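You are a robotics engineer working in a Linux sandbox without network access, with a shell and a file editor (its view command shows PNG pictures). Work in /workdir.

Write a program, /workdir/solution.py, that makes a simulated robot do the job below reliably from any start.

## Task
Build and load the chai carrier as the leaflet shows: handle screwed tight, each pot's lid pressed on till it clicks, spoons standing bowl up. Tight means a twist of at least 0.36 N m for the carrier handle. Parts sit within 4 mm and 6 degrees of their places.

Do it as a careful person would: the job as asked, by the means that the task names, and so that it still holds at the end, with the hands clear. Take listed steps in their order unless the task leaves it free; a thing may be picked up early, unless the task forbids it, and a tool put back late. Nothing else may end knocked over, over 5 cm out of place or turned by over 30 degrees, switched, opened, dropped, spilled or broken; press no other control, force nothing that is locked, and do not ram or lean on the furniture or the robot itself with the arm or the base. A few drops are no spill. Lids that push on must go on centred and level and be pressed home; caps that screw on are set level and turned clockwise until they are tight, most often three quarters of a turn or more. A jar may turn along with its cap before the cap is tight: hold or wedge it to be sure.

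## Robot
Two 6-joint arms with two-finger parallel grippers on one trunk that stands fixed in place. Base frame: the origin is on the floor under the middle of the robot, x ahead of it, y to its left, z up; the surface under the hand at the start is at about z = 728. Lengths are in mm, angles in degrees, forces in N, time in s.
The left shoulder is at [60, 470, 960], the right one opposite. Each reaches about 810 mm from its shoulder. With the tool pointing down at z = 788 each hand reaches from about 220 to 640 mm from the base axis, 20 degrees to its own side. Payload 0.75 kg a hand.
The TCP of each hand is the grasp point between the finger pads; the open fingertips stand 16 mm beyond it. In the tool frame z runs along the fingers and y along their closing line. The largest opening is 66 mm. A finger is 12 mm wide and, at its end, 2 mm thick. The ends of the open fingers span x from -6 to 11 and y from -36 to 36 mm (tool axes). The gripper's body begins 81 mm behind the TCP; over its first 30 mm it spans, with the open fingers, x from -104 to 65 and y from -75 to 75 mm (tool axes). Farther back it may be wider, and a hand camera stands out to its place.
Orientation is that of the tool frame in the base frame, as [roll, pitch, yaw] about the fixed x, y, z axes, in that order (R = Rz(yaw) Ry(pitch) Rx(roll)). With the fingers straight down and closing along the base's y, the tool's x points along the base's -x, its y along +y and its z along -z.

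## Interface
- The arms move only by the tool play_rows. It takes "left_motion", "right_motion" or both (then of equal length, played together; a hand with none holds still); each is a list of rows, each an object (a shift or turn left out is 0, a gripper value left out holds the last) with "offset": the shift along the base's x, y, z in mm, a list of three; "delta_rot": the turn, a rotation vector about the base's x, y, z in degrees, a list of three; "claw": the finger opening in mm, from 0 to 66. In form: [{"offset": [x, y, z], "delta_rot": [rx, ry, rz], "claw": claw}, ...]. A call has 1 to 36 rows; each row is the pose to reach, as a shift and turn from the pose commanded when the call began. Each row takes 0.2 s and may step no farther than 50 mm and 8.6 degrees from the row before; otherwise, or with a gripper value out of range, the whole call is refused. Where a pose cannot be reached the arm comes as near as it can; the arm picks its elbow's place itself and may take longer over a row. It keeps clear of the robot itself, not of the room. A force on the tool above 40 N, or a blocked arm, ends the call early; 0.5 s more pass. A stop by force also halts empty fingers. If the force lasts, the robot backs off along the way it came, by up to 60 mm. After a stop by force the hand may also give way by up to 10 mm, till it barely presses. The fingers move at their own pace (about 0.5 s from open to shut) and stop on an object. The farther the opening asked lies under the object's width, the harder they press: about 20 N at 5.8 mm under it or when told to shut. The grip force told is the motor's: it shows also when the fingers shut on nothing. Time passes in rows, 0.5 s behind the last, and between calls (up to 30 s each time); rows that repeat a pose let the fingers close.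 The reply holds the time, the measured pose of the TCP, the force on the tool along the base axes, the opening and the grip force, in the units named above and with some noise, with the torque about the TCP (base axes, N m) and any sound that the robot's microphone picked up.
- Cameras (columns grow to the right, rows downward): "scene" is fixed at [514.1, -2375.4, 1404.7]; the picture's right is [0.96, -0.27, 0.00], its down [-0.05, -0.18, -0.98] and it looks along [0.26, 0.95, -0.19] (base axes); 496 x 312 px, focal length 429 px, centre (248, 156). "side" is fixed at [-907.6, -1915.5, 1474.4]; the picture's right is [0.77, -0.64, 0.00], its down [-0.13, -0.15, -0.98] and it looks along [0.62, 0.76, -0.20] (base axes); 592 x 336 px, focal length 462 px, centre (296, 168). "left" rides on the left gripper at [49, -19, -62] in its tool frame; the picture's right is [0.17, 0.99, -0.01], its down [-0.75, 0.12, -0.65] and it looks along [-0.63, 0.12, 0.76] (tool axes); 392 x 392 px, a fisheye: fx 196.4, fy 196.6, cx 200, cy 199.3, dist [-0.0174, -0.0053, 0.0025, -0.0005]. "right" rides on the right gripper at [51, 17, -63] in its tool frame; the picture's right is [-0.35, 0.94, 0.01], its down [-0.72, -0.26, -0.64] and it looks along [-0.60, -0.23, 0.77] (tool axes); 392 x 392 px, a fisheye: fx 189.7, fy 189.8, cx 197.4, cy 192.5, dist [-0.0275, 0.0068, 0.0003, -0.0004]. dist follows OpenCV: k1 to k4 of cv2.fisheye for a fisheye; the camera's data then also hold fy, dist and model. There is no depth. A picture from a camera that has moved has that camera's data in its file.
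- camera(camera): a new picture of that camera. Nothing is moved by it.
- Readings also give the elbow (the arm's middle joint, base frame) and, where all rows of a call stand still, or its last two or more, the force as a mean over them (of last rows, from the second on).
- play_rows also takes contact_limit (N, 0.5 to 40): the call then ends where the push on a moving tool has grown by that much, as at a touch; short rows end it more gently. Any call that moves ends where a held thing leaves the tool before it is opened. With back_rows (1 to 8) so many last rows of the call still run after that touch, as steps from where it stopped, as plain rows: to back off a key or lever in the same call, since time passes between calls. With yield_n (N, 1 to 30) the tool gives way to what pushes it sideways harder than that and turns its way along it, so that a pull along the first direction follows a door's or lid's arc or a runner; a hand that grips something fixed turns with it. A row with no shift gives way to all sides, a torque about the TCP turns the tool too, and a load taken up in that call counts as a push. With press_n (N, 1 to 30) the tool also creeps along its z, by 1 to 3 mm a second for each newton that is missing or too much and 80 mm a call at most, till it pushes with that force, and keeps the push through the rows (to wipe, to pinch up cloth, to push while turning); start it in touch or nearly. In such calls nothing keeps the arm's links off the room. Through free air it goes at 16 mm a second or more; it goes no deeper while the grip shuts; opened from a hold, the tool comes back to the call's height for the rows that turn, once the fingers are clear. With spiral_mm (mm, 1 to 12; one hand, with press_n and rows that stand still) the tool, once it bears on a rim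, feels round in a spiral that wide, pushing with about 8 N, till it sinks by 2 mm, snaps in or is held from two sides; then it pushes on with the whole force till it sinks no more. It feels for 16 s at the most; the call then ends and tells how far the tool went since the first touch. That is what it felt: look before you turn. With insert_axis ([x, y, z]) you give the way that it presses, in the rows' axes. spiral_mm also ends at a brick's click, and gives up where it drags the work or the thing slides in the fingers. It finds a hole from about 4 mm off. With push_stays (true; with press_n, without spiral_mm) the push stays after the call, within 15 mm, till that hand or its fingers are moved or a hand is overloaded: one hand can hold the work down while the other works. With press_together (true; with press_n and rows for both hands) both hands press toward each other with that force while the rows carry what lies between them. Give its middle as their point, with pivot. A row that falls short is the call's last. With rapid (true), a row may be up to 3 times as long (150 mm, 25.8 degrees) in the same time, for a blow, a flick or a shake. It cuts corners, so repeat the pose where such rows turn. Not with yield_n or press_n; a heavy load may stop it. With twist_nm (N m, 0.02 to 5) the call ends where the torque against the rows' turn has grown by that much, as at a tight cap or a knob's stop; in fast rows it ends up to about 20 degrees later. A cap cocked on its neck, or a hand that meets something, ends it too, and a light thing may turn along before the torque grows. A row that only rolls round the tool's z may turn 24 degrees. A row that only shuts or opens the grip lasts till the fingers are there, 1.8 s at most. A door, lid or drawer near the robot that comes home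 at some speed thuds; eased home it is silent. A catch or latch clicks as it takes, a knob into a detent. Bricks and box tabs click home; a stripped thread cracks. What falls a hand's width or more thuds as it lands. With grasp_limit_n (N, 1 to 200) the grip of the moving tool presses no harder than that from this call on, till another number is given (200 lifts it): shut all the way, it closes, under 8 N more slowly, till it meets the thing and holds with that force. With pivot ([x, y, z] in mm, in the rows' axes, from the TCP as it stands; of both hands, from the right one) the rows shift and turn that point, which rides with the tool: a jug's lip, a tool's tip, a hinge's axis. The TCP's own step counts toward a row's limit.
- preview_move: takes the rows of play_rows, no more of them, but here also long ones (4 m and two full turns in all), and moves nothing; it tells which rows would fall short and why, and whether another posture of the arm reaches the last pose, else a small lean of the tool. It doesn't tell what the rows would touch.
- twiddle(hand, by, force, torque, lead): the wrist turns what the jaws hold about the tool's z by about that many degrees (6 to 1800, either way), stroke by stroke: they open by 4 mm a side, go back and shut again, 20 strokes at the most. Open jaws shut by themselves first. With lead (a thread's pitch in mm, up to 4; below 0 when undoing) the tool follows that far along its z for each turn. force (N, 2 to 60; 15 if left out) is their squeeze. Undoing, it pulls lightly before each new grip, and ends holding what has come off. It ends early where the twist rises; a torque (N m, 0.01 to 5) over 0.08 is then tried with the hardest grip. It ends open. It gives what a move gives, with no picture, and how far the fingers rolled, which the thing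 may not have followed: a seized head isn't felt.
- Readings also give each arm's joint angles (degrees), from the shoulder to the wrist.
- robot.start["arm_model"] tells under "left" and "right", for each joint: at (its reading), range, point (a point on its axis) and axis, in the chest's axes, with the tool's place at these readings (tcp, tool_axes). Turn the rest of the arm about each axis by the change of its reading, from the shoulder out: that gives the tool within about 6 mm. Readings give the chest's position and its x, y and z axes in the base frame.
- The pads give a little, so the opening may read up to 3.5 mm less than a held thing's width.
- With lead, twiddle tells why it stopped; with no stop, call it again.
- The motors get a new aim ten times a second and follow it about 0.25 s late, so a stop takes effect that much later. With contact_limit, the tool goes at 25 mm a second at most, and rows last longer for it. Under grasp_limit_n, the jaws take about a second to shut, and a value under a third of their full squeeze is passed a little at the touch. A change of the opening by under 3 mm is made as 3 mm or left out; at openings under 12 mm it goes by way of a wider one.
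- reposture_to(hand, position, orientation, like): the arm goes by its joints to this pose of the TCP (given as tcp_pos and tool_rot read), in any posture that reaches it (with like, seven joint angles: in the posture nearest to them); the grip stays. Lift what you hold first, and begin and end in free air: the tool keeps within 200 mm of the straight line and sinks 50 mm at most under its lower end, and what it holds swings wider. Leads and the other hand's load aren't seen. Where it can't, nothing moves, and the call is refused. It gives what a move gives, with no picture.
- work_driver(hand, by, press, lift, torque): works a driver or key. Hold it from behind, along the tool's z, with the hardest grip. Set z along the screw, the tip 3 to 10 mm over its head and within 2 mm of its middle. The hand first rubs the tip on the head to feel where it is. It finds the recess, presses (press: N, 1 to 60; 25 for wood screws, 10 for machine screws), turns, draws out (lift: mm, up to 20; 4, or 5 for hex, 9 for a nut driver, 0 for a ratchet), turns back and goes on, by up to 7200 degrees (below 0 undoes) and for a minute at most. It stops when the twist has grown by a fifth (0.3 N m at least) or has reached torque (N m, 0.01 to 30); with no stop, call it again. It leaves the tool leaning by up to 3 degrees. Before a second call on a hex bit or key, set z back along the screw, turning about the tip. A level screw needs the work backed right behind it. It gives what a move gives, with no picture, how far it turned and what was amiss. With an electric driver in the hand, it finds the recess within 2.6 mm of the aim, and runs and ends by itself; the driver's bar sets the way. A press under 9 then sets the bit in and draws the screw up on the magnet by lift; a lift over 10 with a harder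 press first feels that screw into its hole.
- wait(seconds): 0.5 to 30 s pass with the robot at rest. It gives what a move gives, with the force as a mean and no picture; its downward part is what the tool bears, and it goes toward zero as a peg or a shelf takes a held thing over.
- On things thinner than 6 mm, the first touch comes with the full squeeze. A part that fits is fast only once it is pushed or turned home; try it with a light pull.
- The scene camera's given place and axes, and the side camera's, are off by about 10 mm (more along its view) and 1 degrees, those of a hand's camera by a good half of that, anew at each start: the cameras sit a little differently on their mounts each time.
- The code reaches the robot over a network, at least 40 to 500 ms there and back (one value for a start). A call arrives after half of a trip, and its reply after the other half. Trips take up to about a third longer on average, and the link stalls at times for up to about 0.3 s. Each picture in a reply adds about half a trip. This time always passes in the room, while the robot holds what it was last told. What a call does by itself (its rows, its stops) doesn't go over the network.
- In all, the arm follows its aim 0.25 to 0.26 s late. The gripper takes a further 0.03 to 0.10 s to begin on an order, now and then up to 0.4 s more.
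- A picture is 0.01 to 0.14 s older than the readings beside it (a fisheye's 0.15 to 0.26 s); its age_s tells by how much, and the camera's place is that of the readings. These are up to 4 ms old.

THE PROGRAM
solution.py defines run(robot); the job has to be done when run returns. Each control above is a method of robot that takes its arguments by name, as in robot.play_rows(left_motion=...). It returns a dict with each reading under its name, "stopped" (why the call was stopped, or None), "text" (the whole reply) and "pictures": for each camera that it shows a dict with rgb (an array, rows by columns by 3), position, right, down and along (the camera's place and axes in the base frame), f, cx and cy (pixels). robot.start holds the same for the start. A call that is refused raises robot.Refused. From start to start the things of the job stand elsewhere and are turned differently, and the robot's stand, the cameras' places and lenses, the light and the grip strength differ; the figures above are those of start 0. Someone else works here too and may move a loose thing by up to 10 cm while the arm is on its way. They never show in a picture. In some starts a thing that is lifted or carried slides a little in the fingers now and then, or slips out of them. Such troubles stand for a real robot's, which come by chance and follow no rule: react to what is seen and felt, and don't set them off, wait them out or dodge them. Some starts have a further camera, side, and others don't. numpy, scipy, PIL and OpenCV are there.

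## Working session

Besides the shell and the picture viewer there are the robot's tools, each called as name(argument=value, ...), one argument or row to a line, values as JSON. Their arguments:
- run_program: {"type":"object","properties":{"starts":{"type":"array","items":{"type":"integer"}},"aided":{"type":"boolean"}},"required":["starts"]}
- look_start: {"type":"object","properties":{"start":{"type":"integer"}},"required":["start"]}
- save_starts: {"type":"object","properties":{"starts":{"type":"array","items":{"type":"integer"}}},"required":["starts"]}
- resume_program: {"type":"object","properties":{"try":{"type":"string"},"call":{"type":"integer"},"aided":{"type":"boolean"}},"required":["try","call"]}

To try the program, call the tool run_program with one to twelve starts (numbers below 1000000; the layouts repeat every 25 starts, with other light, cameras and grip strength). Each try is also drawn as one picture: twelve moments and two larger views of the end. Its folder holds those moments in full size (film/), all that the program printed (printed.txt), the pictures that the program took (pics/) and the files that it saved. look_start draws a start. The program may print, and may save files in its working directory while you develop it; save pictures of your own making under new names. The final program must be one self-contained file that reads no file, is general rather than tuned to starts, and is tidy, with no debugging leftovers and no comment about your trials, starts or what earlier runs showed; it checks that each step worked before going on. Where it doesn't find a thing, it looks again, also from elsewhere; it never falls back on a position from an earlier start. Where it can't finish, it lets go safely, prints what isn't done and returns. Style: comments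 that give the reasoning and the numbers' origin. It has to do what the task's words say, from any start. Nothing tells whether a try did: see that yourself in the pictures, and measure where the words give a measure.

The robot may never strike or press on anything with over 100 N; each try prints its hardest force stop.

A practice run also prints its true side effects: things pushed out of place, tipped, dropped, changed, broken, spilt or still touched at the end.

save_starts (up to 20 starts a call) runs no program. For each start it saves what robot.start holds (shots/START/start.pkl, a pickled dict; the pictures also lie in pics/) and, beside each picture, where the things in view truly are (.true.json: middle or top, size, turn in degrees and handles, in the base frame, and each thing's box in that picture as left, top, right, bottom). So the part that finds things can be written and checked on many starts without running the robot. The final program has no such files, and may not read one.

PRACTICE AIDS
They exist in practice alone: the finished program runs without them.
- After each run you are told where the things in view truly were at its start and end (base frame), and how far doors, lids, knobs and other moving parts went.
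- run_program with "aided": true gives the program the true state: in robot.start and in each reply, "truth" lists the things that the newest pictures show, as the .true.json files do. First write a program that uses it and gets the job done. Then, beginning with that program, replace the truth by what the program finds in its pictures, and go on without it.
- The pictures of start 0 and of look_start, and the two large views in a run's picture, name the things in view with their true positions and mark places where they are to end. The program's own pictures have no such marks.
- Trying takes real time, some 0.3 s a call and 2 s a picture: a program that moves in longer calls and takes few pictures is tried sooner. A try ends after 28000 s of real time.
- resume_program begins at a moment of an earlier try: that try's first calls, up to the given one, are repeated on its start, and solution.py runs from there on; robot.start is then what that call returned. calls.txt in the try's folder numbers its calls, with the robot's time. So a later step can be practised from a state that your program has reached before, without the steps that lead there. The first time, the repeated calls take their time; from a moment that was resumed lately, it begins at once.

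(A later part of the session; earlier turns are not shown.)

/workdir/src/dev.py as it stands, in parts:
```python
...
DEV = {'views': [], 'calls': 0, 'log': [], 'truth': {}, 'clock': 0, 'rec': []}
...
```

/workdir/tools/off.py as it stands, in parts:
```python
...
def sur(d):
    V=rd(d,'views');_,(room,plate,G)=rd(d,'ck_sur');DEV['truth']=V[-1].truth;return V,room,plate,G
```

```bash
cd /workdir && cat src/30_view.py
```

```text
# --------------------------------------------------------------------------------------
# Pictures, and fitting outlines to them.
# --------------------------------------------------------------------------------------
# Fits of the ring plate put the optical axis this far from the told picture centre.
CENTRE_SHIFT = np.array([0.5, 1.0])
# One finger with the jaws shut, in tool axes, as two convex pieces (triangulated from the
# hand cameras): the wedge that ends in the 12 mm tip, and the knuckle behind it.
FINGER = [np.array([[8.1, 0, 16], [-3.7, 0, 16], [8.1, 2.6, 16], [-3.7, 2.6, 16],
                    [19, 3.5, -38], [-5, 3.5, -38], [19, 26, -38], [-5, 26, -38]]),
          np.array([[x, y, z] for y in (3.5, 28) for x, z in
                    ((-5, -38), (19, -38), (24, -44), (24, -52), (17, -75), (-18, -75), (-6, -54))])]
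STEP, RIDGE = 0, 1  # an outline shows as a change of colour, or as a thin bright line


def told_pose(picture):
    pose = shift(picture["position"])
    pose[:3, :3] = Rotation.from_matrix(
        np.c_[picture["right"], picture["down"], picture["along"]]).as_matrix()
    return pose


def sample(image, pixels):
    """Image values at pixel positions (..., 2); zero outside the image."""
    flat = np.float32(pixels).reshape(-1, 2)
    padded = np.pad(flat, ((0, -len(flat) % 1024 or 1024), (0, 0))).reshape(-1, 1024, 2)
    values = cv2.remap(image, padded, None, cv2.INTER_LINEAR)
    return values.reshape(-1, *image.shape[2:])[:len(flat)].reshape(pixels.shape[:-1] + image.shape[2:])


def blur(image, sigma):
    return cv2.GaussianBlur(np.float32(image), (0, 0), sigma)


def finger_pieces(opening):
    return [(piece + opening / 2 * Y) * [1, side, 1] for side in (1, -1) for piece in FINGER]


class View:
    """A picture of a hand camera with the place that it was taken from."""

    def __init__(self, arm, picture):
        self.arm, self.rgb, self.opening = arm, np.asarray(picture["rgb"]), arm.width
        self.focal = np.array([picture["f"], picture["fy"]])
        self.centre = np.array([picture["cx"], picture["cy"]]) + CENTRE_SHIFT
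        self.bend = np.r_[np.asarray(picture["dist"])[::-1], 1.0]
        self.q = backward(arm.nominal, told_pose(picture) @ inv(arm.told_mount))[0]
        self.place()

    def place(self):
        """Work out the camera's pose, and which pixels show the room and not the hand."""
        self.tool = self.arm.true_pose(self.q)
        self.pose = self.tool @ self.arm.mount
        grid = np.stack(np.meshgrid(*map(np.arange, self.rgb.shape[1::-1])), -1)
        radius = norm(grid - self.centre)
        if self.arm.lens_radius is None:  # beyond the lens's circle the picture is black
            lit = blur(self.rgb.max(2), 1.5) > 30
            self.arm.lens_radius = np.percentile(radius[lit], 99.8) - 5
        ahead = self.rays(grid) @ axis_of(self.tool) > -0.08  # the gripper's body is behind
        self.clear = np.uint8((radius < self.arm.lens_radius) & ahead)
        for piece in finger_pieces(self.opening):
            self.clear &= 1 - self.cover(apply(self.tool, piece))

    @property
    def eye(self):
        return origin(self.pose)

    def tone(self):
        """The picture on a scale on which contrast depends little on the light."""
        return np.log(blur(self.rgb, 0.6) + 60)

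    def project(self, points):
        p = (points - self.eye) @ self.pose[:3, :3]
        off = norm(p[..., :2]) + 1e-9
        angle = np.arctan2(off, p[..., 2])
        bent = angle * np.polyval(self.bend, np.minimum(angle**2, 2.4))
        return p[..., :2] * (bent / off)[..., None] * self.focal + self.centre

    def rays(self, pixels):
        flat = (pixels - self.centre) / self.focal
        angle = bent = norm(flat) + 1e-9
        for _ in range(4):
            angle = bent / np.polyval(self.bend, np.minimum(angle**2, 2.4))
        local = np.concatenate([flat * (np.sin(angle) / bent)[..., None], np.cos(angle)[..., None]], -1)
        return local @ self.pose[:3, :3].T

    def cover(self, corners, margin=2):
        """Mask of the pixels that a convex body with these corners hides."""
        a, b = np.triu_indices(len(corners), 1)  # straight edges bulge in a fisheye
        pixels = self.project(np.vstack([corners, (corners[a] + corners[b]) / 2]))
        mask = np.zeros(self.rgb.shape[:2], np.uint8)
        hull = cv2.convexHull(np.int32(pixels.round()))
        cv2.fillConvexPoly(mask, hull, 1)
        return cv2.polylines(mask, [hull], True, 1, 2 * margin) if margin else mask

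    def sees(self, points):
        return sample(self.clear, self.project(points)) > 0

    def across(self, points, tangents):
        """Pixels of outline points, and the unit vectors across the outline there."""
        pixels = self.project(points)
        along = unit(self.project(points + 0.1 * tangents) - pixels)
        return pixels, along[..., ::-1] * [-1, 1]

    def find_edges(self, outline, reach):
        """For each outline point the likeliest edge within `reach` pixels across it:
        its place, the direction across, and a weight from 0 to 1."""
        pixels, normal = self.across(outline[:, :3], outline[:, 3:6])
        steps = np.arange(-reach - 2.5, reach + 2.6, 0.5)
        spots = pixels[:, None] + normal[:, None] * steps[:, None]
        tone, along = self.tone, normal[:, None, ::-1] * [1, -1]
        profile = sum(sample(tone, spots + k * along) for k in (-1, 0, 1)) / 3
        change = norm(profile[:, 5:-3] - profile[:, 3:-5])
        grey = profile.mean(2)
        ridge = grey[:, 4:-4] - np.maximum(grey[:, :-8], grey[:, 8:]) * 0.6 \
            - np.minimum(grey[:, :-8], grey[:, 8:]) * 0.4
        strength = np.where(outline[:, 6:7] == RIDGE, ridge, change)
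        steps = steps[4:-4]
        before, here, after = strength[:, :-2], strength[:, 1:-1], strength[:, 2:]
        free = sample(self.clear, spots)[:, 5:-5] > 0
        peak = (here >= before) & (here >= after) & free
        merit = peak * np.sqrt(np.maximum(here, 0)) * np.exp(-0.5 * (steps[1:-1] / reach)**2)
        best = np.arange(len(pixels)), merit.argmax(1)
        curve = before[best] - 2 * here[best] + after[best] - 1e-9
        offset = steps[best[1] + 1] + 0.25 * np.clip((before[best] - after[best]) / curve, -1, 1)
        # Grain alone gives about 0.02; a proper edge gives 0.1 or more.
        weight = peak[best] * np.clip((here[best] - 0.02) / 0.06, 0, 1)
        visible = free[:, free.shape[1] // 2]
        return pixels + normal * offset[:, None], normal, weight * visible, visible

    def from_above(self, grid, height):
        """The tone and the clear mask as they would lie on a level plane."""
        pixels = self.project(grid + height * Z)
        return sample(self.tone, pixels), sample(self.clear, pixels)


def ring(centre, radius, count, kind=STEP):
    """Outline of a level circle. An outline has a row (point, tangent, kind) per point."""
    out = heading(np.arange(count) * 360 / count)
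    return np.c_[centre + radius * out, np.cross(Z, out), np.full(count, kind)]


def edge(a, b, count, kind=STEP):
    a, b = np.asarray(a, float), np.asarray(b, float)
    part = (np.arange(count)[:, None] + 0.5) / count
    return np.c_[a + (b - a) * part, np.tile(unit(b - a), (count, 1)), np.full(count, kind)]


def rectangle(half_x, half_y, height, spacing=8):
    corners = [np.array([i * half_x, j * half_y, height]) for i, j in ((1, 1), (-1, 1), (-1, -1), (1, -1))]
    return np.vstack([edge(a, b, int(norm(b - a) / spacing) + 1)
                      for a, b in zip(corners, corners[1:] + corners[:1])])


def placed(pose, outline):
    return np.c_[apply(pose, outline[:, :3]), outline[:, 3:6] @ pose[:3, :3].T, outline[:, 6:]]


class Fit:
    """The pose at which a thing's outline lies on the edges in some views.

    outline(eye) gives the outline in the thing's own axes as seen from there. `slack` is
    how far the pose may plausibly be off the guess, along and about the thing's axes.
    `share` tells how much of the visible outline found an edge within a pixel."""

    def __init__(self, outline, guess, views, slack, reaches=(6, 4, 3, 2, 2), screens=()):
        prior = np.diag(1 / np.square(np.maximum(slack, 1e-3)))
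        self.pose = guess
        for reach in reaches:
            slopes, misses, weights, seen = [], [], [], []
            for view in views:
                local = outline(apply(inv(self.pose), view.eye))
                points = placed(self.pose, local)
                found, normal, weight, visible = view.find_edges(points, reach)
                for screen in screens:
                    visible = visible & ~screen.hides(points[:, :3], view.eye)
                nudged = self.pose @ NUDGES
                miss = ((view.project(apply(nudged, local[:, :3])) - found) * normal).sum(-1)
                slopes.append((miss[1:] - miss[0]).T / 0.01)
                misses.append(miss[0])
                weights.append(weight * visible)
                seen.append(visible)
            slope, miss, weight, seen = map(np.concatenate, (slopes, misses, weights, seen))
            drift, step = untwist(inv(guess) @ self.pose), np.zeros(6)
            for scale in np.array([1, 0.6, 0.4, 0.3, 0.3]) * reach:
                # Neighbouring points err together, so each counts as good to 1 px only.
                trust = weight / (1 + ((miss + slope @ step) / scale)**2)**2
                self.firmness = slope.T @ (slope * trust[:, None])
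                step = -np.linalg.solve(self.firmness + prior, slope.T @ (trust * miss) + prior @ drift)
            self.pose = self.pose @ twist(step)
        self.count = int(seen.sum())
        self.share = (weight * (np.abs(miss + slope @ step) < 1)).sum() / max(self.count, 1)
        self.doubt = np.sqrt(np.diag(np.linalg.inv(self.firmness + prior)))


NUDGES = np.array([twist(v) for v in np.vstack([np.zeros(6), 0.01 * np.eye(6)])])


def level_grid(x_range, y_range, cell):
    xs, ys = np.meshgrid(np.arange(*x_range, cell), np.arange(*y_range, cell), indexing="ij")
    return np.dstack([xs, ys, 0 * xs]).astype(float)


def edge_field(tone, clear, sigma=1.0, floor=0.03):
    """Edge direction at each pixel as (cos, sin) of twice its angle, scaled by a strength
    that saturates at 1, so that dark-on-light and light-on-dark count alike."""
    tone = blur(tone, sigma)
    d0, d1 = np.gradient(tone, axis=(0, 1))
    a, b, c = (d0 * d0).sum(2), (d1 * d1).sum(2), (d0 * d1).sum(2)
    clear = cv2.erode(np.uint8(clear), np.ones((3, 3)))
    return np.float32(np.dstack([a - b, 2 * c]) * (clear / (a + b + floor**2))[..., None])


def circle_score(field, radius):
    """How much of a circle of that radius (cells) about each cell lies on edges along it."""
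    span = np.arange(-int(radius) - 3, int(radius) + 4)
    i, j = np.meshgrid(span, span, indexing="ij")
    band = np.exp(-0.5 * (np.hypot(i, j) - radius)**2)
    angle = 2 * np.arctan2(j, i)
    return sum(cv2.filter2D(field[..., k], -1, np.float32(band * wave(angle) / band.sum()),
                            borderType=cv2.BORDER_CONSTANT) for k, wave in enumerate((np.cos, np.sin)))
```

```bash
cd /workdir && cat src/35_shapes.py src/50_room.py
```

```text
# --------------------------------------------------------------------------------------
# The parts. All sizes were measured in close pictures of the hand cameras.
# --------------------------------------------------------------------------------------
def box(xs, ys, zs):
    return np.c_[tuple(combos(xs, ys, zs))]


def spheres(points, radius):
    return np.c_[points, np.broadcast_to(radius, len(points))]


def rod(a, b, radius, spacing):
    return spheres(np.linspace(a, b, int(norm(np.subtract(b, a)) / spacing) + 2), radius)


def faces_of(piece):
    return np.unique(ConvexHull(piece).equations.round(4), axis=0)


def lathe(*sections):
    """Cones on the z axis from (bottom, top, radius) or (bottom, top, radius, top radius)."""
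    return [(s[0] * Z, s[1] * Z, s[2], s[-1]) for s in sections]


class Shape:
    """A solid of cones, boxes and ovals in its own axes, with z = 0 at its foot. It gives
    its outline for the cameras, convex pieces for when it is carried, and spheres for when
    it is in the way."""

    def __init__(self, cones=(), boxes=(), ovals=(), lines=(), spacing=4.0, see_through=False):
        self.cones, self.ovals, self.spacing, self.see_through = cones, ovals, spacing, see_through
        self.pieces, lines, balls = [], list(lines), []
        ends = [(*point, radius) for a, b, ra, rb in cones for point, radius in ((a, ra), (b, rb))]
        for a, b, ra, rb in cones:
            rims = [(frame(point, b - a, Y), radius) for point, radius in ((a, ra), (b, rb))]
            self.pieces.append(np.vstack([placed(at, ring(0, r, 14))[:, :3] for at, r in rims]))
            for at, r in rims:
                balls += [spheres(placed(at, ring(0, k * r, int(k * r * 0.7) + 3))[:, :3], 0.3) for k in (1, 0.6)]
                if not see_through and ends.count((*origin(at), r)) == 1:  # not a smooth joint
                    lines.append(placed(at, ring(0, r, int(5 * r / spacing) + 6)))
            part = np.linspace(0, 1, int(norm(b - a) / 8) + 3)[1:-1]
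            balls.append(spheres(a + np.outer(part, b - a), np.minimum(
                ra + part * (rb - ra), np.minimum(part, 1 - part) * norm(b - a))))
        for xs, ys, zs in boxes:
            corners = box(xs, ys, zs)
            self.pieces.append(corners)
            lines += [edge(a, b, int(norm(b - a) / spacing / 2) + 1)
                      for i, a in enumerate(corners) for b in corners[:i] if np.sum(a != b) == 1]
            balls.append(spheres(box(*[np.linspace(hi, lo, int((hi - lo) / 11) + 1)
                                       for lo, hi in (xs, ys, zs)]), 0.3))
        for centre, radii in ovals:
            self.pieces.append(centre + radii * unit(box(*[(-1, 0, 1)] * 3)))
            balls.append(spheres(self.pieces[-1], 0.5))
        self.lines, self.spheres = np.vstack(lines), np.vstack(balls)
        self.faces = [faces_of(piece) for piece in self.pieces]
        self.corners = np.vstack(self.pieces)
        self.middle = (self.corners.min(0) + self.corners.max(0)) / 2
        self.size = norm(self.corners - self.middle).max()

    def outline(self, eye):
        """The edges and contours that can be seen from a point."""
        lines = [self.lines]
        for a, b, ra, rb in self.cones:
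            at = frame(a, b - a, eye - a)
            away, _, height = apply(inv(at), eye)
            facing = (ra + (rb - ra) * height / norm(b - a)) / away
            if abs(facing) < 0.95:
                for out in heading(np.degrees(np.arccos(facing)) * np.array([1, -1])) @ at[:3, :3].T:
                    lines.append(edge(a + ra * out, b + rb * out, int(norm(b - a) / self.spacing) + 2))
        for centre, radii in self.ovals:
            circle = placed(frame(0 * Z, (eye - centre) / radii, X + Y + Z), ring(0, 1, 30))
            lines.append(np.c_[centre + circle[:, :3] * radii, unit(circle[:, 3:6] * radii), circle[:, 6]])
        lines = np.vstack(lines)
        return lines[~self.hides(lines[:, :3] + 0.3 * unit(eye - lines[:, :3]), eye, -0.1)]

    def hides(self, points, eye, margin):
        """Which of the points lie behind this solid, grown by a margin."""
        hidden = np.zeros(len(points), bool)
        for faces in [] if self.see_through else self.faces:
            near = points @ faces[:, :3].T + faces[:, 3] - margin
            fall = near - (faces[:, :3] @ eye + faces[:, 3] - margin) + 1e-9
            enters = np.where(fall > 0, near / fall, 0).max(1).clip(0)
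            hidden |= enters < np.where(fall < 0, near / fall, 1).min(1).clip(max=1)
        return hidden


# The ring plate and the base have x along their length; the plate has z = 0 on its top.
BIG_HOLES = box((-128, -50, 50, 128), (40, -40), [0])
PIN_HOLES = box((-89, 89), [0], [0])
SPOON_HOLES = box([0], (58, -58), [0])
HOLE_RADIUS = 25.7
PLATE_OUTLINE = np.vstack([ring(c, HOLE_RADIUS, 28) for c in BIG_HOLES]
                          + [ring(c, 3.9, 8) for c in (*PIN_HOLES, 0 * Z)]
                          + [ring(c, 3.4, 8) for c in SPOON_HOLES] + [rectangle(162.2, 74.2, 0)])
# Heights above the table: the plate's top on its wooden rest, and the parts of the carrier.
PLATE_REST, TRAY_FLOOR, PLATE_SEAT, PIN_TOP, STUD_TOP = 19.0, 4.0, 41.0, 48.0, 56.0
BAR_HEIGHT = 133.0  # the axis of the handle's wooden bar above its socket's mouth


class Perforated(Shape):
    """The ring plate: thin, and things show through its holes."""

    def outline(self, eye):
        return PLATE_OUTLINE

    def hides(self, points, eye, margin):
        crossing = points + (eye - points) * (points[:, 2:] / (points[:, 2:] - eye[2] + 1e-9))
        return ((points[:, 2] * eye[2] < -np.abs(eye[2])) & np.all(np.abs(crossing) < [163, 75, 1], 1)
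                & (cdist(crossing, BIG_HOLES).min(1) > HOLE_RADIUS - margin))


SHAPES = {
    "plate": Perforated(boxes=[((-162, 162), (-74, 74), (-3, 0))]),
    "base": Shape(lathe((TRAY_FLOOR, STUD_TOP - 0.5, 3.8))
                  + [(at + a, at + b, ra, rb) for at in PIN_HOLES
                     for a, b, ra, rb in lathe((TRAY_FLOOR, 38, 7), (38, PIN_TOP, 3))]
                  + [(at + TRAY_FLOOR * Z, at + 19 * Z, 8.5, 8.5) for at in SPOON_HOLES],
                  boxes=[((-165, 165), (-77, 77), (0, 10))]),
    "sleeve": Shape(lathe((0, 34, 11)), lines=[ring(34 * Z, 4.6, 10)], spacing=3),
    "handle": Shape(lathe((0, 20, 12.5), (20, BAR_HEIGHT - 8, 4))
                    + [(x0 * X + BAR_HEIGHT * Z, x1 * X + BAR_HEIGHT * Z, r0, r1)
                       for x0, x1, r0, r1 in ((-40, -12, 7, 9), (-12, 12, 9, 9), (12, 40, 9, 7))]),
    "glass": Shape(lathe((0, 85, 21, 28.5)), spacing=9, see_through=True,
                   lines=[ring(85 * Z, 28, 44, RIDGE), ring(8 * Z, 20, 16, RIDGE), ring(1 * Z, 20.5, 20, RIDGE)]),
    "pot": Shape(lathe((0, 70, 25))),
    "lid": Shape(lathe((0, 13, 28), (13, 22, 6), (22, 27, 8))),
    "spoon": Shape(lathe((0, 86, 2.5)), ovals=[(102 * Z, np.array([12, 3, 18]))], spacing=3),
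    # Not parts of the carrier: the plate's rest, and the block that the spoons stand in.
    "rest": Shape(boxes=[((-95, -83), (-69, 69), (0, 16)), ((83, 95), (-69, 69), (0, 16)),
                         ((-84, 84), (-6, 6), (0, 16))]),
    "block": Shape(boxes=[((-38, 38), (-17, 17), (6, 36)), ((-88, 38), (-23, 23), (0, 6))], spacing=3),
}
BLOCK_HOLES = box((-22, 22), [0], [6])


class Thing:
    """A part with its pose on the table; while an arm holds it, that arm knows the pose."""

    def __init__(self, name, pose):
        self.name, self.kind = name, name.split()[-1]
        self.shape, self.pose = SHAPES[self.kind], pose

    @property
    def middle(self):
        return apply(self.pose, self.shape.middle)

    def spheres(self):
        return spheres(apply(self.pose, self.shape.spheres[:, :3]), self.shape.spheres[:, 3])

    def hides(self, points, eye):
        """Which points it hides from the eye."""
        rays = unit(points - eye)
        if norm(np.cross(rays, self.middle - eye)).min() > self.shape.size:
            return np.zeros(len(points), bool)
        return self.shape.hides(apply(inv(self.pose), points), apply(inv(self.pose), eye), 1.0)


# --------------------------------------------------------------------------------------
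# What stands where, and ways through it.
# --------------------------------------------------------------------------------------
# The rest of the hand in tool axes, as convex pieces (from the task's figures and from
# pictures of one hand by the other): the fingers' rail, the wrist, the bracket on its back.
HAND_BODY = [box((-30, 25), (-62, 62), (-72, -100)), box((-32, 28), (-30, 30), (-100, -215)),
             box((-104, -30), (-23, 23), (-88, -137))]
CAMERA_BODY = box((-14, 14), (-14, 14), (3, -20))  # in the camera's axes


class Room:
    """The table and everything on it, as spheres that the hands keep away from."""

    def __init__(self, robot):
        self.arms = [Arm(robot, "left"), Arm(robot, "right")]
        self.table = TABLE_ABOUT
        # Till the table has been surveyed, nothing goes lower than the tallest part stands.
        self.floor = TABLE_ABOUT + 170
        self.things, self.fixtures = [], []

    def other(self, arm):
        return self.arms[arm is self.arms[0]]

    def obstacles(self, arm, ignore=()):
        other = self.other(arm)
        wrist = apply(other.pose, -HAND * Z)
        parts = [spheres(apply(other.pose, np.vstack(self.pieces(other, other.width))), 15),
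                 rod(origin(other.pose), wrist, 35, 25), rod(wrist, other.reply[other.side + "_elbow"], 45, 40)]
        parts += [t.spheres() for t in self.things if t not in ignore and t is not arm.held]
        return np.vstack(parts + self.fixtures)

    def pieces(self, arm, opening):
        load = [apply(arm.in_hand, piece) for piece in arm.held.pieces] if arm.held else []
        return finger_pieces(opening) + HAND_BODY + [apply(arm.told_mount, CAMERA_BODY)] + load

    def clearance(self, poses, pieces, obstacles, floor=None):
        """Least gap between the convex pieces, at each of the tool poses, and the
        obstacles or the floor. Gaps over 60 mm are not told apart."""
        gap = np.full(len(poses), 60.0)
        for piece in pieces:
            if floor is not None:
                gap = np.minimum(gap, apply(poses, piece)[..., 2].min(1) - floor)
            faces = np.unique(ConvexHull(piece).equations.round(4), axis=0)
            middle = piece.mean(0)
            apart = cdist(apply(poses, middle[None])[:, 0], obstacles[:, :3]) - obstacles[:, 3]
            i, j = np.nonzero(apart - norm(piece - middle).max() < gap[:, None])
            local = np.einsum("nij,ni->nj", poses[i, :3, :3], obstacles[j, :3] - origin(poses)[i])
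            np.minimum.at(gap, i, (local @ faces[:, :3].T + faces[:, 3]).max(1) - obstacles[j, 3])
        return gap

    def home(self, arm):
        """Out to the arm's own side, high over the table and out of the other's way."""
        return arm.solve(aimed(origin(arm.nominal) + [300, -60 * arm.sign, 50], -12 * arm.sign, 10))[0]

    def raised(self, arm, q, rise):
        """The way straight up from a posture, drawn in toward the shoulder where it must be."""
        pose = arm.true_pose(q)
        for back in (0, 0.3, 0.6, 1.0):
            path = arm.straight(shift(rise * (Z - back * heading(arm.outward(origin(pose))))) @ pose, q)
            if path is not None:
                return path
        return []

    def route(self, arm, goal, ignore=()):
        """Motor angles that lead to a posture without touching anything, or None."""
        pieces, obstacles = self.pieces(arm, arm.width), self.obstacles(arm, ignore)
        ends = arm.true_pose(np.array([arm.q, goal]))
        end_gaps = self.clearance(ends, pieces, obstacles, self.floor)
        for via in ([], [self.home(arm)]):
            for up, down in ((0, 0), (60, 0), (0, 60), (60, 60), (130, 0), (0, 130), (130, 60),
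                             (60, 130), (130, 130), (200, 130), (130, 200), (200, 200)):
                first = [arm.q] + (self.raised(arm, arm.q, up) if up else [])
                last = ([goal] + (self.raised(arm, goal, down) if down else []))[::-1]
                path = first
                for q in via + last[:1]:
                    count = int(np.max(np.abs(q - path[-1]) / [3.5, 3.5, 4.5, 7, 6, 7])) + 1
                    path = path + list(np.linspace(path[-1], q, count + 1)[1:])
                path = np.array(path + last[1:])
                poses = arm.true_pose(np.vstack([path, (path[1:] + path[:-1]) / 2]))
                # 22 mm allows for sag and cut corners; near the ends, what they leave will do.
                away = cdist(origin(poses), origin(ends))
                need = np.minimum(22, (end_gaps - 3 + 0.2 * np.maximum(away - 40, 0)).min(1))
                if np.all(self.clearance(poses, pieces, obstacles, self.floor) >= need):
                    return path[1:]
        return None

    def travel(self, arm, goal, ignore=()):
        path = self.route(arm, goal, ignore)
        if path is None:
            raise Trouble(f"no free way for the {arm.side} arm")
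        stopped = arm.follow(path)
        if stopped:
            raise Trouble(f"the {arm.side} arm was stopped on its way: {stopped}")
```

```bash
cd /workdir && cat src/40_calib.py src/dev.py exp/h.py exp/e3.py
```

```text
# --------------------------------------------------------------------------------------
# Calibration. The readings are degrees off the truth, so each arm first measures itself:
# its fingers show where the camera sits, the ring plate where the hand really goes.
# --------------------------------------------------------------------------------------
TABLE_ABOUT = 728.0  # the task's figure; only where the search for the plate begins
# The three edges by which a fully open finger stands out against the room.
FINGER_EDGES = [((16.0, 53.0, -24.0), (8.5, 36.5, 14.0), 16),
                ((6.9, 33.0, 16.0), (-2.5, 33.0, 16.0), 8),
                ((-3.76, 33.17, 14.0), (-5.02, 37.07, -46.0), 24)]


def fit_mount(views):
    """Place the camera on the hand by the open fingers, which alone stay sharp in the
    mean of several pictures."""
    view, arm = copy.copy(views[0]), views[0].arm
    view.rgb, view.pose = np.mean([v.rgb for v in views], 0), arm.told_mount
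    view.tone = np.mean([v.tone for v in views], 0)
    view.clear = np.ones_like(view.clear)
    mirror = np.array([1, -1, 1])
    outline = np.vstack([edge(a, b, n) for a, b, n in FINGER_EDGES]
                        + [edge(b * mirror, a * mirror, n) for a, b, n in FINGER_EDGES])
    offsets = np.c_[tuple(combos(*[np.arange(-18, 18.1, 1.5)] * 3))]
    pixels, normal = view.across(outline[:, :3] + offsets[:, None], outline[:, 3:6])
    bright = np.log(blur(view.rgb.max(2), 1) + 10)
    contrast = np.tanh(2 * (sample(bright, pixels + 2.5 * normal) - sample(bright, pixels - 2.5 * normal)))
    guess = shift(offsets[contrast.mean(1).argmax()])
    fit = Fit(lambda eye: outline, guess, [view], [9, 9, 9, 0.6, 0.6, 0.6], (3, 2, 2))
    arm.mount, arm.mount_firmness = inv(fit.pose) @ arm.told_mount, fit.firmness / 4


def search_plate(view, height):
    """Find the plate in one view by its eight big holes, each allowed some 7 mm of play
    because an uncalibrated view is skewed. Gives a Fit, or None."""
    cell = 2.5
    grid = level_grid((130, 760), (-430, 430), cell)
    holes = circle_score(edge_field(*view.from_above(grid, height)), HOLE_RADIUS / cell)
    near = ndimage.maximum_filter(holes, 7)
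    best = (0.0, None)
    for yaw in np.arange(-150, -30, 2.0):
        cells = apply(turn(2, yaw), BIG_HOLES)[:, :2] / cell
        score = sum(ndimage.shift(near + 0.2 * holes, -c.round(), order=0) for c in cells)
        if score.max() > best[0]:
            best = (score.max(), shift(grid.reshape(-1, 3)[score.argmax()] + height * Z) @ turn(2, yaw))
    if best[1] is None:
        return None
    guess, spots, marks = best[1], [], []
    for hole in BIG_HOLES:
        score = holes * (norm(grid[..., :2] - apply(guess, hole)[:2]) < 14)
        if score.max() > 0.25:
            marks.append(hole)
            spots.append(view.project(grid.reshape(-1, 3)[score.argmax()] + height * Z))
    if len(marks) < 4:
        return None
    rough = least_squares(lambda v: np.r_[(view.project(apply(guess @ twist(v), marks)) - spots).ravel(),
                                          v / [30, 30, 15, 4, 4, 10]], np.zeros(6), loss="soft_l1").x
    fit = Fit(lambda eye: PLATE_OUTLINE, guess @ twist(rough), [view], [30, 30, 30, 8, 8, 8], (5, 4, 3, 2, 2))
    return fit if fit.share > 0.55 and fit.count > 130 else None


def adjust(arms, sightings, plate):
    """Choose each arm's joint zeros, shoulder and camera mount, and the level plate's pose,
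    so that all sightings (view, plate's pose in the camera, root of its firmness) agree."""
    mounts = [arm.mount for arm in arms]

    def misses(values):
        for arm, mount, own in zip(arms, mounts, values[4:].reshape(2, 3, 6)):
            arm.zeros, arm.shoulder, arm.mount = own[0], arm.nominal @ twist(own[1]), twist(own[2]) @ mount
        pose = shift(values[:3]) @ turn(2, values[3])
        return np.array([root @ untwist(inv(view.arm.true_pose(view.q) @ view.arm.mount @ seen) @ pose)
                         for view, seen, root in sightings])

    # The task puts the errors at some millimetres and 2 to 6 degrees, mostly in the wrist.
    slack = np.array([1.5, 1, 1, 4, 3, 5, 8, 8, 4, 0.1, 0.1, 0.01])
    prior = block_diag(np.zeros((4, 4)), *[part for arm in arms
                                           for part in (np.diag(slack**-2), arm.mount_firmness)])
    values = np.r_[origin(plate), bearing(axis_of(plate, 0)), np.zeros(36)]
    for scale in (200, 50, 15, 6, 5, 5):
        miss, slope = slopes_of(misses, values)
        trust = 1 / (1 + (norm(miss) / scale)**2)
        values = values - np.linalg.solve(np.einsum("n,nij,nik->jk", trust, slope, slope) + prior,
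                                          np.einsum("n,nij,ni->j", trust, slope, miss) + prior @ values)
    return shift(values[:3]) @ turn(2, values[3]), norm(misses(values))


def sighting(view, fit):
    # However sharp the fit, the arm repeats itself only to about 0.3 mm and 0.08 degrees.
    spread = np.linalg.inv(fit.firmness) * 0.25 + np.diag(np.square([0.3] * 3 + [0.08] * 3))
    return view, inv(view.pose) @ fit.pose, np.linalg.cholesky(np.linalg.inv(spread)).T


# Postures that work every joint over the range that the job needs: how far the hand stands
# back from the plate and to its side, its height, and its azimuth, tilt and roll.
CALIBRATION_POSTURES = [(20, 60, 230, 0, 5, -100), (90, -40, 215, 30, 40, -60), (70, 0, 235, 0, 42, 0),
                        (60, -110, 215, 50, 35, 10), (-20, 0, 205, 0, 22, 0), (60, 110, 215, -50, 35, -10),
                        (90, 40, 215, -30, 40, 60), (20, -60, 230, 0, 5, 100), (130, 0, 330, 0, 15, 40)]


def calibrate(room):
    """Calibrate both arms. Gives the plate's pose and the pictures taken on the way."""
    sightings, views = [], []
    for arm in room.arms:
        arm.fix_command()
    for arm in room.arms:
        room.travel(room.other(arm), room.home(room.other(arm)))
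        plate = None
        for x, y in ((330, 120), (350, 40), (280, 220)):
            room.travel(arm, arm.solve(aimed([x, y * arm.sign, TABLE_ABOUT + 290], -50 * arm.sign, 15,
                                             -30 * arm.sign))[0])
            own = [arm.look()]
            plate = search_plate(own[0], TABLE_ABOUT + PLATE_REST)
            if plate:
                break
        if not plate:
            raise Trouble("the ring plate is nowhere to be seen")
        centre = origin(plate.pose) * [1, 1, 0] + TABLE_ABOUT * Z
        out = arm.outward(centre)
        for back, side, height, azimuth, tilt, roll in CALIBRATION_POSTURES:
            spots = apply(turn(2, out), [[-back - more, side, height] for more in range(0, 200, 15)])
            q, ok = arm.solve(aimed(centre + spots, out + azimuth, tilt, roll))
            if ok.any() and room.route(arm, q[ok][0]) is not None:
                room.travel(arm, q[ok][0])
                own.append(arm.look())
        fit_mount(own)
        for view in own:
            view.place()
            fit = search_plate(view, origin(plate.pose)[2])
            if fit:
                sightings.append(sighting(view, fit))
        views += own
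    plate, misfit = adjust(room.arms, sightings, plate.pose)
    note("calibration misfit", misfit)  #DEV
    for view in views:
        view.place()
    room.table = origin(plate)[2] - PLATE_REST
    return plate, views


# ---------------- development only ----------------
import pickle, time, traceback, sys, io
np.set_printoptions(precision=1, suppress=True, linewidth=220)
DEV = {'views': [], 'calls': 0, 'log': [], 'truth': {}, 'clock': 0, 'rec': []}
def _fmt(a): return round(float(a), 2) if isinstance(a, (float, np.floating)) else a
def note(*a): print(f"[{DEV['calls']}/{len(DEV['views'])}]", *map(_fmt, a))
def record(tag, *a): DEV['rec'].append((tag, DEV['calls'], len(DEV['views']), a))
class Spy:
    def __init__(s, robot): s._r = robot; s.start = robot.start; s.Refused = robot.Refused
    def __getattr__(s, name):
        f = getattr(s._r, name)
        def call(**kw):
            r = f(**kw); DEV['calls'] += 1
            if 'truth' in r: DEV['truth'] = r['truth']
            DEV['clock'] = r.get('clock', DEV['clock'])
            DEV['log'].append((DEV['calls'], name, kw, {k: v for k, v in r.items() if k not in ('pictures',)}))
            extra = {k: v for k, v in r.items() if not k.startswith(('left_', 'right_', 'chest', 'head', 'left joints', 'right joints')) and k not in ('text', 'truth', 'pictures', 'clock', 'taken') and v}
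            if extra: note('   robot says', extra)
            return r
        return call
_look = Arm.look
def _devlook(self):
    v = _look(self); v.index = len(DEV['views']); v.truth = DEV['truth']; v.call = DEV['calls']; DEV['views'].append(v); return v
Arm.look = _devlook
_follow = Arm.follow
def _devfollow(self, path, **o):
    q0 = self.q.copy(); r = _follow(self, path, **o)
    record('follow', self.side, q0, np.array(path), self.q.copy(), self.aim(), self.sense.copy(), self.command_known, r, getattr(self.held, 'name', None)); return r
Arm.follow = _devfollow
def feel(a): return np.r_[a.reply[a.side + '_wrist_force']], 100 * np.r_[a.reply[a.side + '_torque']], a.width, a.reply[a.side + '_grip_force']
View.__getstate__ = lambda s: {k: v for k, v in s.__dict__.items() if k != 'tone'}
class _P(pickle.Pickler):
    def persistent_id(s, o):
        if isinstance(o, Spy): return 'ROBOT'
        if isinstance(o, type) and globals().get(o.__name__) is o and o.__module__ == Arm.__module__: return o.__name__
def dump(name, obj):
    with open(name, 'wb') as f: _P(f).dump(obj)
def load(name, robot=None):
    class U(pickle.Unpickler):
        def persistent_load(s, pid): return robot if pid == 'ROBOT' else globals()[pid]
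    return U(open(name, 'rb')).load()
def checkpoint(tag, obj):
    dump(f'ck_{tag}.pkl', (DEV['calls'], obj)); note('CHECKPOINT', tag, 'call', DEV['calls'], 'clock', DEV['clock'])
def restore(path, robot):
    DEV['calls'], obj = load(path, robot); return obj
def true(name): return [t for t in DEV['truth'] if name in t['name']]
def tsay(name): return [(t['centre'], t['yaw'], t['tilt']) for t in true(name)]
def run(robot):
    t0 = time.time(); DEV['truth'] = robot.start.get('truth', {})
    try: experiment(Spy(robot))
    except Exception: print(traceback.format_exc())
    finally:
        dump('views.pkl', DEV['views']); dump('log.pkl', DEV['log']); dump('rec.pkl', DEV['rec'])
        print('real', round(time.time() - t0), 'cpu', round(time.process_time())); print(' ' * 3000)
def begin(robot,ck=None):
    if ck: room,plate,G=restore(ck,robot)
    else:
        room=Room(robot)
        plate,views=calibrate(room)
        t=true('plate')[0];G=plate@inv(shift([*t['centre'][:2],t['foot_top_z'][1]])@turn(2,wrap(t['yaw']+90,180)-90))
        note(untwist(plate),untwist(G))
        room.travel(room.arms[1],room.home(room.arms[1]))
        checkpoint('cal',(room,plate,G))
    DEV['G']=G
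    return room,plate
def tpose(name,i=0):
    t=true(name)[i];return DEV['G']@shift([*t['centre'][:2],t['foot_top_z'][0]])@turn(2,t['yaw'])
def goto(room,a,T):
    q,ok=a.solve(T)
    if not ok: raise Trouble(f'unreachable {q} {backward(a.shoulder,T)[1]}')
    room.travel(a,q)
def survey_views(room,plate):
    views=[]
    for arm in room.arms[::-1]:
        for ahead,aside,tilt in ((170,70,25),(330,250,30),(300,350,20),(150,370,10),(160,240,15),(10,230,5),(0,360,5)):
            target=origin(plate)*[1,1,0]+[ahead,aside*arm.sign,room.table]
            out=arm.outward(target)
            tilts=tilt+np.arange(0,40,3.)
            pts=target+200*Z-heading(out)*(200*np.tan(np.radians(tilts+5)))[:,None]
            q,ok=arm.solve(aimed(pts,out,tilts))
            if ok.any():
                room.travel(arm,q[ok][0]);views.append(arm.look())
        room.travel(arm,room.home(arm))
    return views
def experiment(robot):
    note(time.time()%10000)
    room,plate=begin(robot);L,R=room.arms
    V=survey_views(room,plate)
    checkpoint('sur',(room,plate,DEV['G']))
    note(time.time()%10000,DEV['clock'])
```

```bash
cd /workdir && cat tools/off.py tools/common.py tools/ed.py tools/sheet.py tools/dims.py p.sh; ls runs; ls runs/012_start1 | head -20
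```

```text
import glob,sys,types,time
from common import *
np.set_printoptions(precision=2,suppress=True,linewidth=220)
for f in sorted(glob.glob('/workdir/src/[0-9]*.py')): exec(compile(open(f).read(),f,'exec'))
class FakeRobot:
    def __init__(s,d): s.start=d
def over(view,outs=(),k=3,crop=None,mask=False,gamma=1):
    im=np.uint8((np.asarray(view.rgb)/255.)**gamma*255)
    if mask is not False:
        m=view.clear if mask is True else mask
        im=im.copy();im[(cv2.dilate(m,np.ones((3,3)))-m)>0]=(0,0,255)
    im=cv2.resize(im,None,fx=k,fy=k,interpolation=cv2.INTER_CUBIC)
    for o,col in zip(outs,[(0,255,0),(255,0,255),(0,255,255),(255,255,0)]*20):
        for u in view.project(np.asarray(o)[:,:3]): cv2.circle(im,tuple(np.int32(((u+.5)*k-.5)*8)),8,col,-1,cv2.LINE_AA,3)
    if crop is not None:
        c=np.int32(view.project(np.asarray(crop[0],float))*k);h=int(crop[1]*k);im=np.pad(im,((h,h),(h,h),(0,0)));c=np.clip(c,0,392*k).astype(int);im=im[c[1]:c[1]+2*h,c[0]:c[0]+2*h]
    return im[::-1,::-1]
exec(compile(open('/workdir/src/dev.py').read(),'/workdir/src/dev.py','exec'))
np.set_printoptions(precision=2,suppress=True,linewidth=220)
def rd(run,name): return load(glob.glob(f'/workdir/runs/{run}')[0]+f'/{name}.pkl')
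def pin(view,at,half,n=400,outs=(),gamma=1,up=Z):
    "virtual pinhole picture looking at a point, +-half mm wide there"
    at=np.asarray(at,float);d=unit(at-view.eye);r=unit(np.cross(d,up));dn=np.cross(d,r)
    u,v=np.meshgrid(*[np.linspace(-half,half,n)]*2)
    px=view.project(at+u[...,None]*r+v[...,None]*dn)
    im=cv2.remap(view.rgb,np.float32(px),None,cv2.INTER_CUBIC);im=np.uint8((im/255.)**gamma*255)
    for o,col in zip(outs,[(0,255,0),(255,0,255),(0,255,255),(255,255,0)]*20):
        P=np.asarray(o)[:,:3]-view.eye;P=P/(P@d)[:,None]*norm(at-view.eye)
        for a,b in zip(P@r,P@dn): cv2.circle(im,(int((a/half+1)/2*(n-1)*8),int((b/half+1)/2*(n-1)*8)),8,col,-1,cv2.LINE_AA,3)
    return im
def wire(piece,n=8):
    h=ConvexHull(piece);E=set()
    for s,nb,eq in zip(h.simplices,h.neighbors,h.equations):
        for k in range(3):
            if eq[:3]@h.equations[nb[k]][:3]<.999: E.add(tuple(sorted(np.delete(s,k))))
    return np.vstack([np.linspace(piece[a],piece[b],n) for a,b in E])
def surveys(pat='0[01][92]_start*'):
    return sorted([d.split('/')[-2] for d in glob.glob(f'/workdir/runs/{pat}/ck_sur.pkl')],key=lambda d:int(d.split('start')[1]))
def sur(d):
    V=rd(d,'views');_,(room,plate,G)=rd(d,'ck_sur');DEV['truth']=V[-1].truth;return V,room,plate,G
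import json,glob,pickle,numpy as np,cv2
def truth(s):
    T={}
    for f in glob.glob(f'/workdir/shots/{s}/pics/*.true.json'):
        for t in json.load(open(f))['things']:
            T[(t['name'],tuple(t['centre']))]=t
    return list(T.values())
def start(s): return pickle.load(open(f'/workdir/shots/{s}/start.pkl','rb'))
def save(n,rgb,k=1):
    if k!=1: rgb=cv2.resize(rgb,None,fx=k,fy=k,interpolation=cv2.INTER_CUBIC)
    cv2.imwrite('/workdir/view/'+n+'.png',rgb[...,::-1] if rgb.ndim==3 else rgb)
def grid(ims,n):
    ims=list(ims)
    h=max(i.shape[0] for i in ims);w=max(i.shape[1] for i in ims)
    ims=[np.pad(i if i.ndim==3 else np.dstack([i]*3),((0,h-i.shape[0]),(0,w-i.shape[1]),(0,0))) for i in ims]
    while len(ims)%n: ims.append(ims[0]*0)
    return np.vstack([np.hstack(ims[i:i+n]) for i in range(0,len(ims),n)])
def sub(f,*pairs):
    f='/workdir/'+(f if '/' in f else 'src/'+f);s=open(f).read()
    for a,b in zip(pairs[::2],pairs[1::2]):
        if isinstance(a,tuple):
            assert s.count(a[0])==1,(f,a[0],s.count(a[0]));i=s.index(a[0]);j=s.index(a[1],i+1) if a[1] else len(s);s=s[:i]+b+s[j:]
        else:
            assert s.count(a)==1,(f,a,s.count(a));s=s.replace(a,b)
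    open(f,'w').write(s)
from off import *
V=rd(sys.argv[1],'views');idx=eval('np.r_['+sys.argv[2]+']')
save('a',grid([cv2.putText(over(V[i],k=1,gamma=.8).copy(),str(i),(5,20),0,.6,(255,255,0),2) for i in idx if i<len(V)],4))
from off import *
# parametric fits of sizes over several surveys
def best_views(V,c,size,n=6):
    V=[v for v in V if v.sees(c+size*.7*heading(np.arange(0,360,60))).mean()>.8]
    return sorted(V,key=lambda v:norm(v.eye-c))[:n]
def pfit(make,p0,guess,views,slack,ps=1.5):
    x=np.r_[np.zeros(6),p0];x0=x.copy();pr=np.r_[np.maximum(slack,1e-3),np.full(len(p0),ps)]**-2.
    for reach in (4,3,2,2):
        H=np.diag(pr);g=pr*(x-x0)
        for v in views:
            eye=apply(inv(guess@twist(x[:6])),v.eye)
            o,keep=make(x[6:],eye,True);found,nrm,w,vis=v.find_edges(placed(guess@twist(x[:6]),o),reach)
            m,J=slopes_of(lambda y:((v.project(apply(guess@twist(y[:6]),make(y[6:],eye,False)[0][:,:3]))-found)*nrm).sum(-1),x)
            t=w*keep/(1+(m/(.4*reach))**2)**2;H+=J.T@(J*t[:,None]);g+=J.T@(t*m)
        x-=np.linalg.solve(H,g)
    return x
def sil(z0,z1,r0,r1,eye,n):
    f=(r0+(r1-r0)*(eye[2]-z0)/(z1-z0))/norm(eye[:2]);a=np.degrees(np.arccos(np.clip(f,-1,1)))
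    return [edge(z0*Z+r0*o,z1*Z+r1*o,n) for o in heading(bearing(eye)+np.array([a,-a]))]
def mk(kind,f):
    def make(p,eye,vis):
        o=np.vstack(f(p,eye));return o,(~SHAPES[kind].hides(o[:,:3],eye,-1.5) if vis else None)
    return make
M={'glass':(mk('glass',lambda p,e:[ring(p[0]*Z,p[1],40,RIDGE),ring(p[2]*Z,p[3],24,RIDGE),ring(p[4]*Z,p[5],24,RIDGE)]+sil(10,80,p[6],p[7],e,14)),[85,28,8,20,1,20.5,22,28]),
 'pot':(mk('pot',lambda p,e:[ring(p[0]*Z,p[1],40),ring(p[2]*Z,p[3],30)]+sil(5,65,p[4],p[5],e,14)),[70,25,0,25,25,25]),
 'lid':(mk('lid',lambda p,e:[ring(p[0]*Z,p[1],40),ring(p[2]*Z,p[3],30),ring(p[4]*Z,p[5],16)]),[13,28,0,28,27,8]),
 'sleeve':(mk('sleeve',lambda p,e:[ring(p[0]*Z,p[1],24),ring(p[2]*Z,p[1],24),ring(p[0]*Z,p[3],12)]+sil(0,34,p[1],p[1],e,10)),[34,11,0,4.6])}
if __name__=='__main__':
  R={k:[] for k in M}
  for d in surveys():
    V,room,plate,G=sur(d)
    for k in M:
        for t in [t for t in DEV['truth'] if t['name'].endswith(k)][:2]:
            T=shift(apply(G,[*t['centre'][:2],0])*[1,1,0]+room.table*Z);vs=best_views(V,apply(T,SHAPES[k].middle),SHAPES[k].size)
            f=Fit(SHAPES[k].outline,T,vs,[6,6,.3,0,0,0])
            R[k].append(np.r_[f.share,pfit(*M[k],f.pose,vs,[3,3,0,0,0,0])[6:]])
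  for k in M: print(k,np.median(R[k],0),np.std(R[k],0),np.min(R[k],0)[0])
#!/bin/bash
cat /workdir/runs/$1*/printed.txt | cut -c1-${2:-220} | grep -v '^ *$'
003_start1
004_start0
005_start0
005_start25
005_start50
006_start0
007_start0
008_start0
009_start0
009_start23
009_start5
010_start0
011_start0
012_start1
012_start10
012_start11
012_start12
012_start13
012_start2
012_start3
012_start4
012_start6
012_start7
012_start8
012_start9
calls.txt
ck_cal.pkl
ck_sur.pkl
film
film.png
log.pkl
pics
printed.txt
rec.pkl
solution.py
views.pkl
```

View /workdir/start0/pics/000_scene.png

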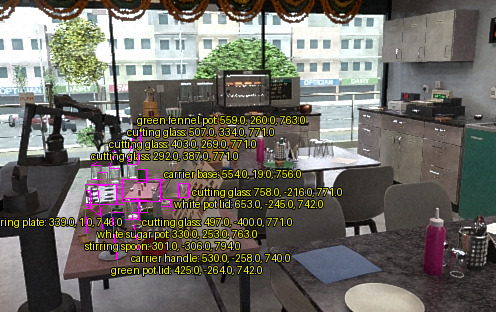

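```bash
cd /workdir/tools && python3 sheet.py 012_start1 20:32 && python3 -c "
from off import *
V,room,plate,G=sur('012_start1')
for t in DEV['truth']: print({k:v for k,v in t.items() if k not in ('box',)})
"
```

```text
{'name': 'carrier base', 'centre': [566.0, -40.0, 757.0], 'size': [330.0, 154.0, 56.0], 'yaw': -84.0, 'tilt': 0, 'foot_top_z': [729.0, 785.0]}
{'name': 'spacer sleeve', 'centre': [516.0, -291.0, 746.0], 'size': [22.0, 22.0, 34.0], 'yaw': -34.0, 'tilt': 0, 'foot_top_z': [729.0, 763.0]}
{'name': 'ring plate', 'centre': [379.0, -43.0, 746.0], 'size': [324.0, 148.0, 3.0], 'yaw': 92.0, 'tilt': 0, 'foot_top_z': [745.0, 748.0]}
{'name': 'cutting glass', 'centre': [344.0, 206.0, 771.0], 'size': [58.0, 55.0, 85.0], 'yaw': -131.0, 'tilt': 0, 'foot_top_z': [729.0, 814.0]}
{'name': 'cutting glass', 'centre': [715.0, -369.0, 771.0], 'size': [58.0, 55.0, 85.0], 'yaw': -26.0, 'tilt': 0, 'foot_top_z': [729.0, 814.0]}
{'name': 'cutting glass', 'centre': [532.0, 194.0, 771.0], 'size': [58.0, 55.0, 85.0], 'yaw': 2.0, 'tilt': 0, 'foot_top_z': [729.0, 814.0]}
{'name': 'cutting glass', 'centre': [480.0, 296.0, 771.0], 'size': [58.0, 55.0, 85.0], 'yaw': -136.0, 'tilt': 0, 'foot_top_z': [729.0, 814.0]}
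{'name': 'cutting glass', 'centre': [419.0, -254.0, 771.0], 'size': [58.0, 55.0, 85.0], 'yaw': -137.0, 'tilt': 0, 'foot_top_z': [729.0, 814.0]}
{'name': 'cutting glass', 'centre': [610.0, 317.0, 771.0], 'size': [58.0, 55.0, 85.0], 'yaw': 9.0, 'tilt': 0, 'foot_top_z': [729.0, 814.0]}
{'name': 'white sugar pot', 'centre': [645.0, 257.0, 764.0], 'size': [50.0, 50.0, 70.0], 'yaw': -180.0, 'tilt': 0, 'foot_top_z': [729.0, 799.0]}
{'name': 'green fennel pot', 'centre': [300.0, 313.0, 764.0], 'size': [50.0, 50.0, 70.0], 'yaw': -36.0, 'tilt': 0, 'foot_top_z': [729.0, 799.0]}
{'name': 'stirring spoon', 'centre': [345.0, -321.0, 795.0], 'size': [24.0, 8.0, 120.0], 'yaw': -37.0, 'tilt': 0, 'foot_top_z': [735.0, 855.0]}
{'name': 'stirring spoon', 'centre': [352.0, -362.0, 795.0], 'size': [24.0, 8.0, 120.0], 'yaw': -47.0, 'tilt': 2, 'foot_top_z': [734.0, 855.0]}
{'name': 'carrier handle', 'centre': [347.0, -403.0, 740.0], 'size': [80.0, 26.0, 142.0], 'yaw': 73.0, 'tilt': 91, 'foot_top_z': [726.0, 755.0]}
{'name': 'white pot lid', 'centre': [477.0, -378.0, 742.0], 'size': [56.0, 56.0, 27.0], 'yaw': -88.0, 'tilt': 0, 'foot_top_z': [729.0, 756.0]}
{'name': 'green pot lid', 'centre': [654.0, -319.0, 742.0], 'size': [56.0, 56.0, 27.0], 'yaw': 172.0, 'tilt': 0, 'foot_top_z': [729.0, 756.0]}
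```

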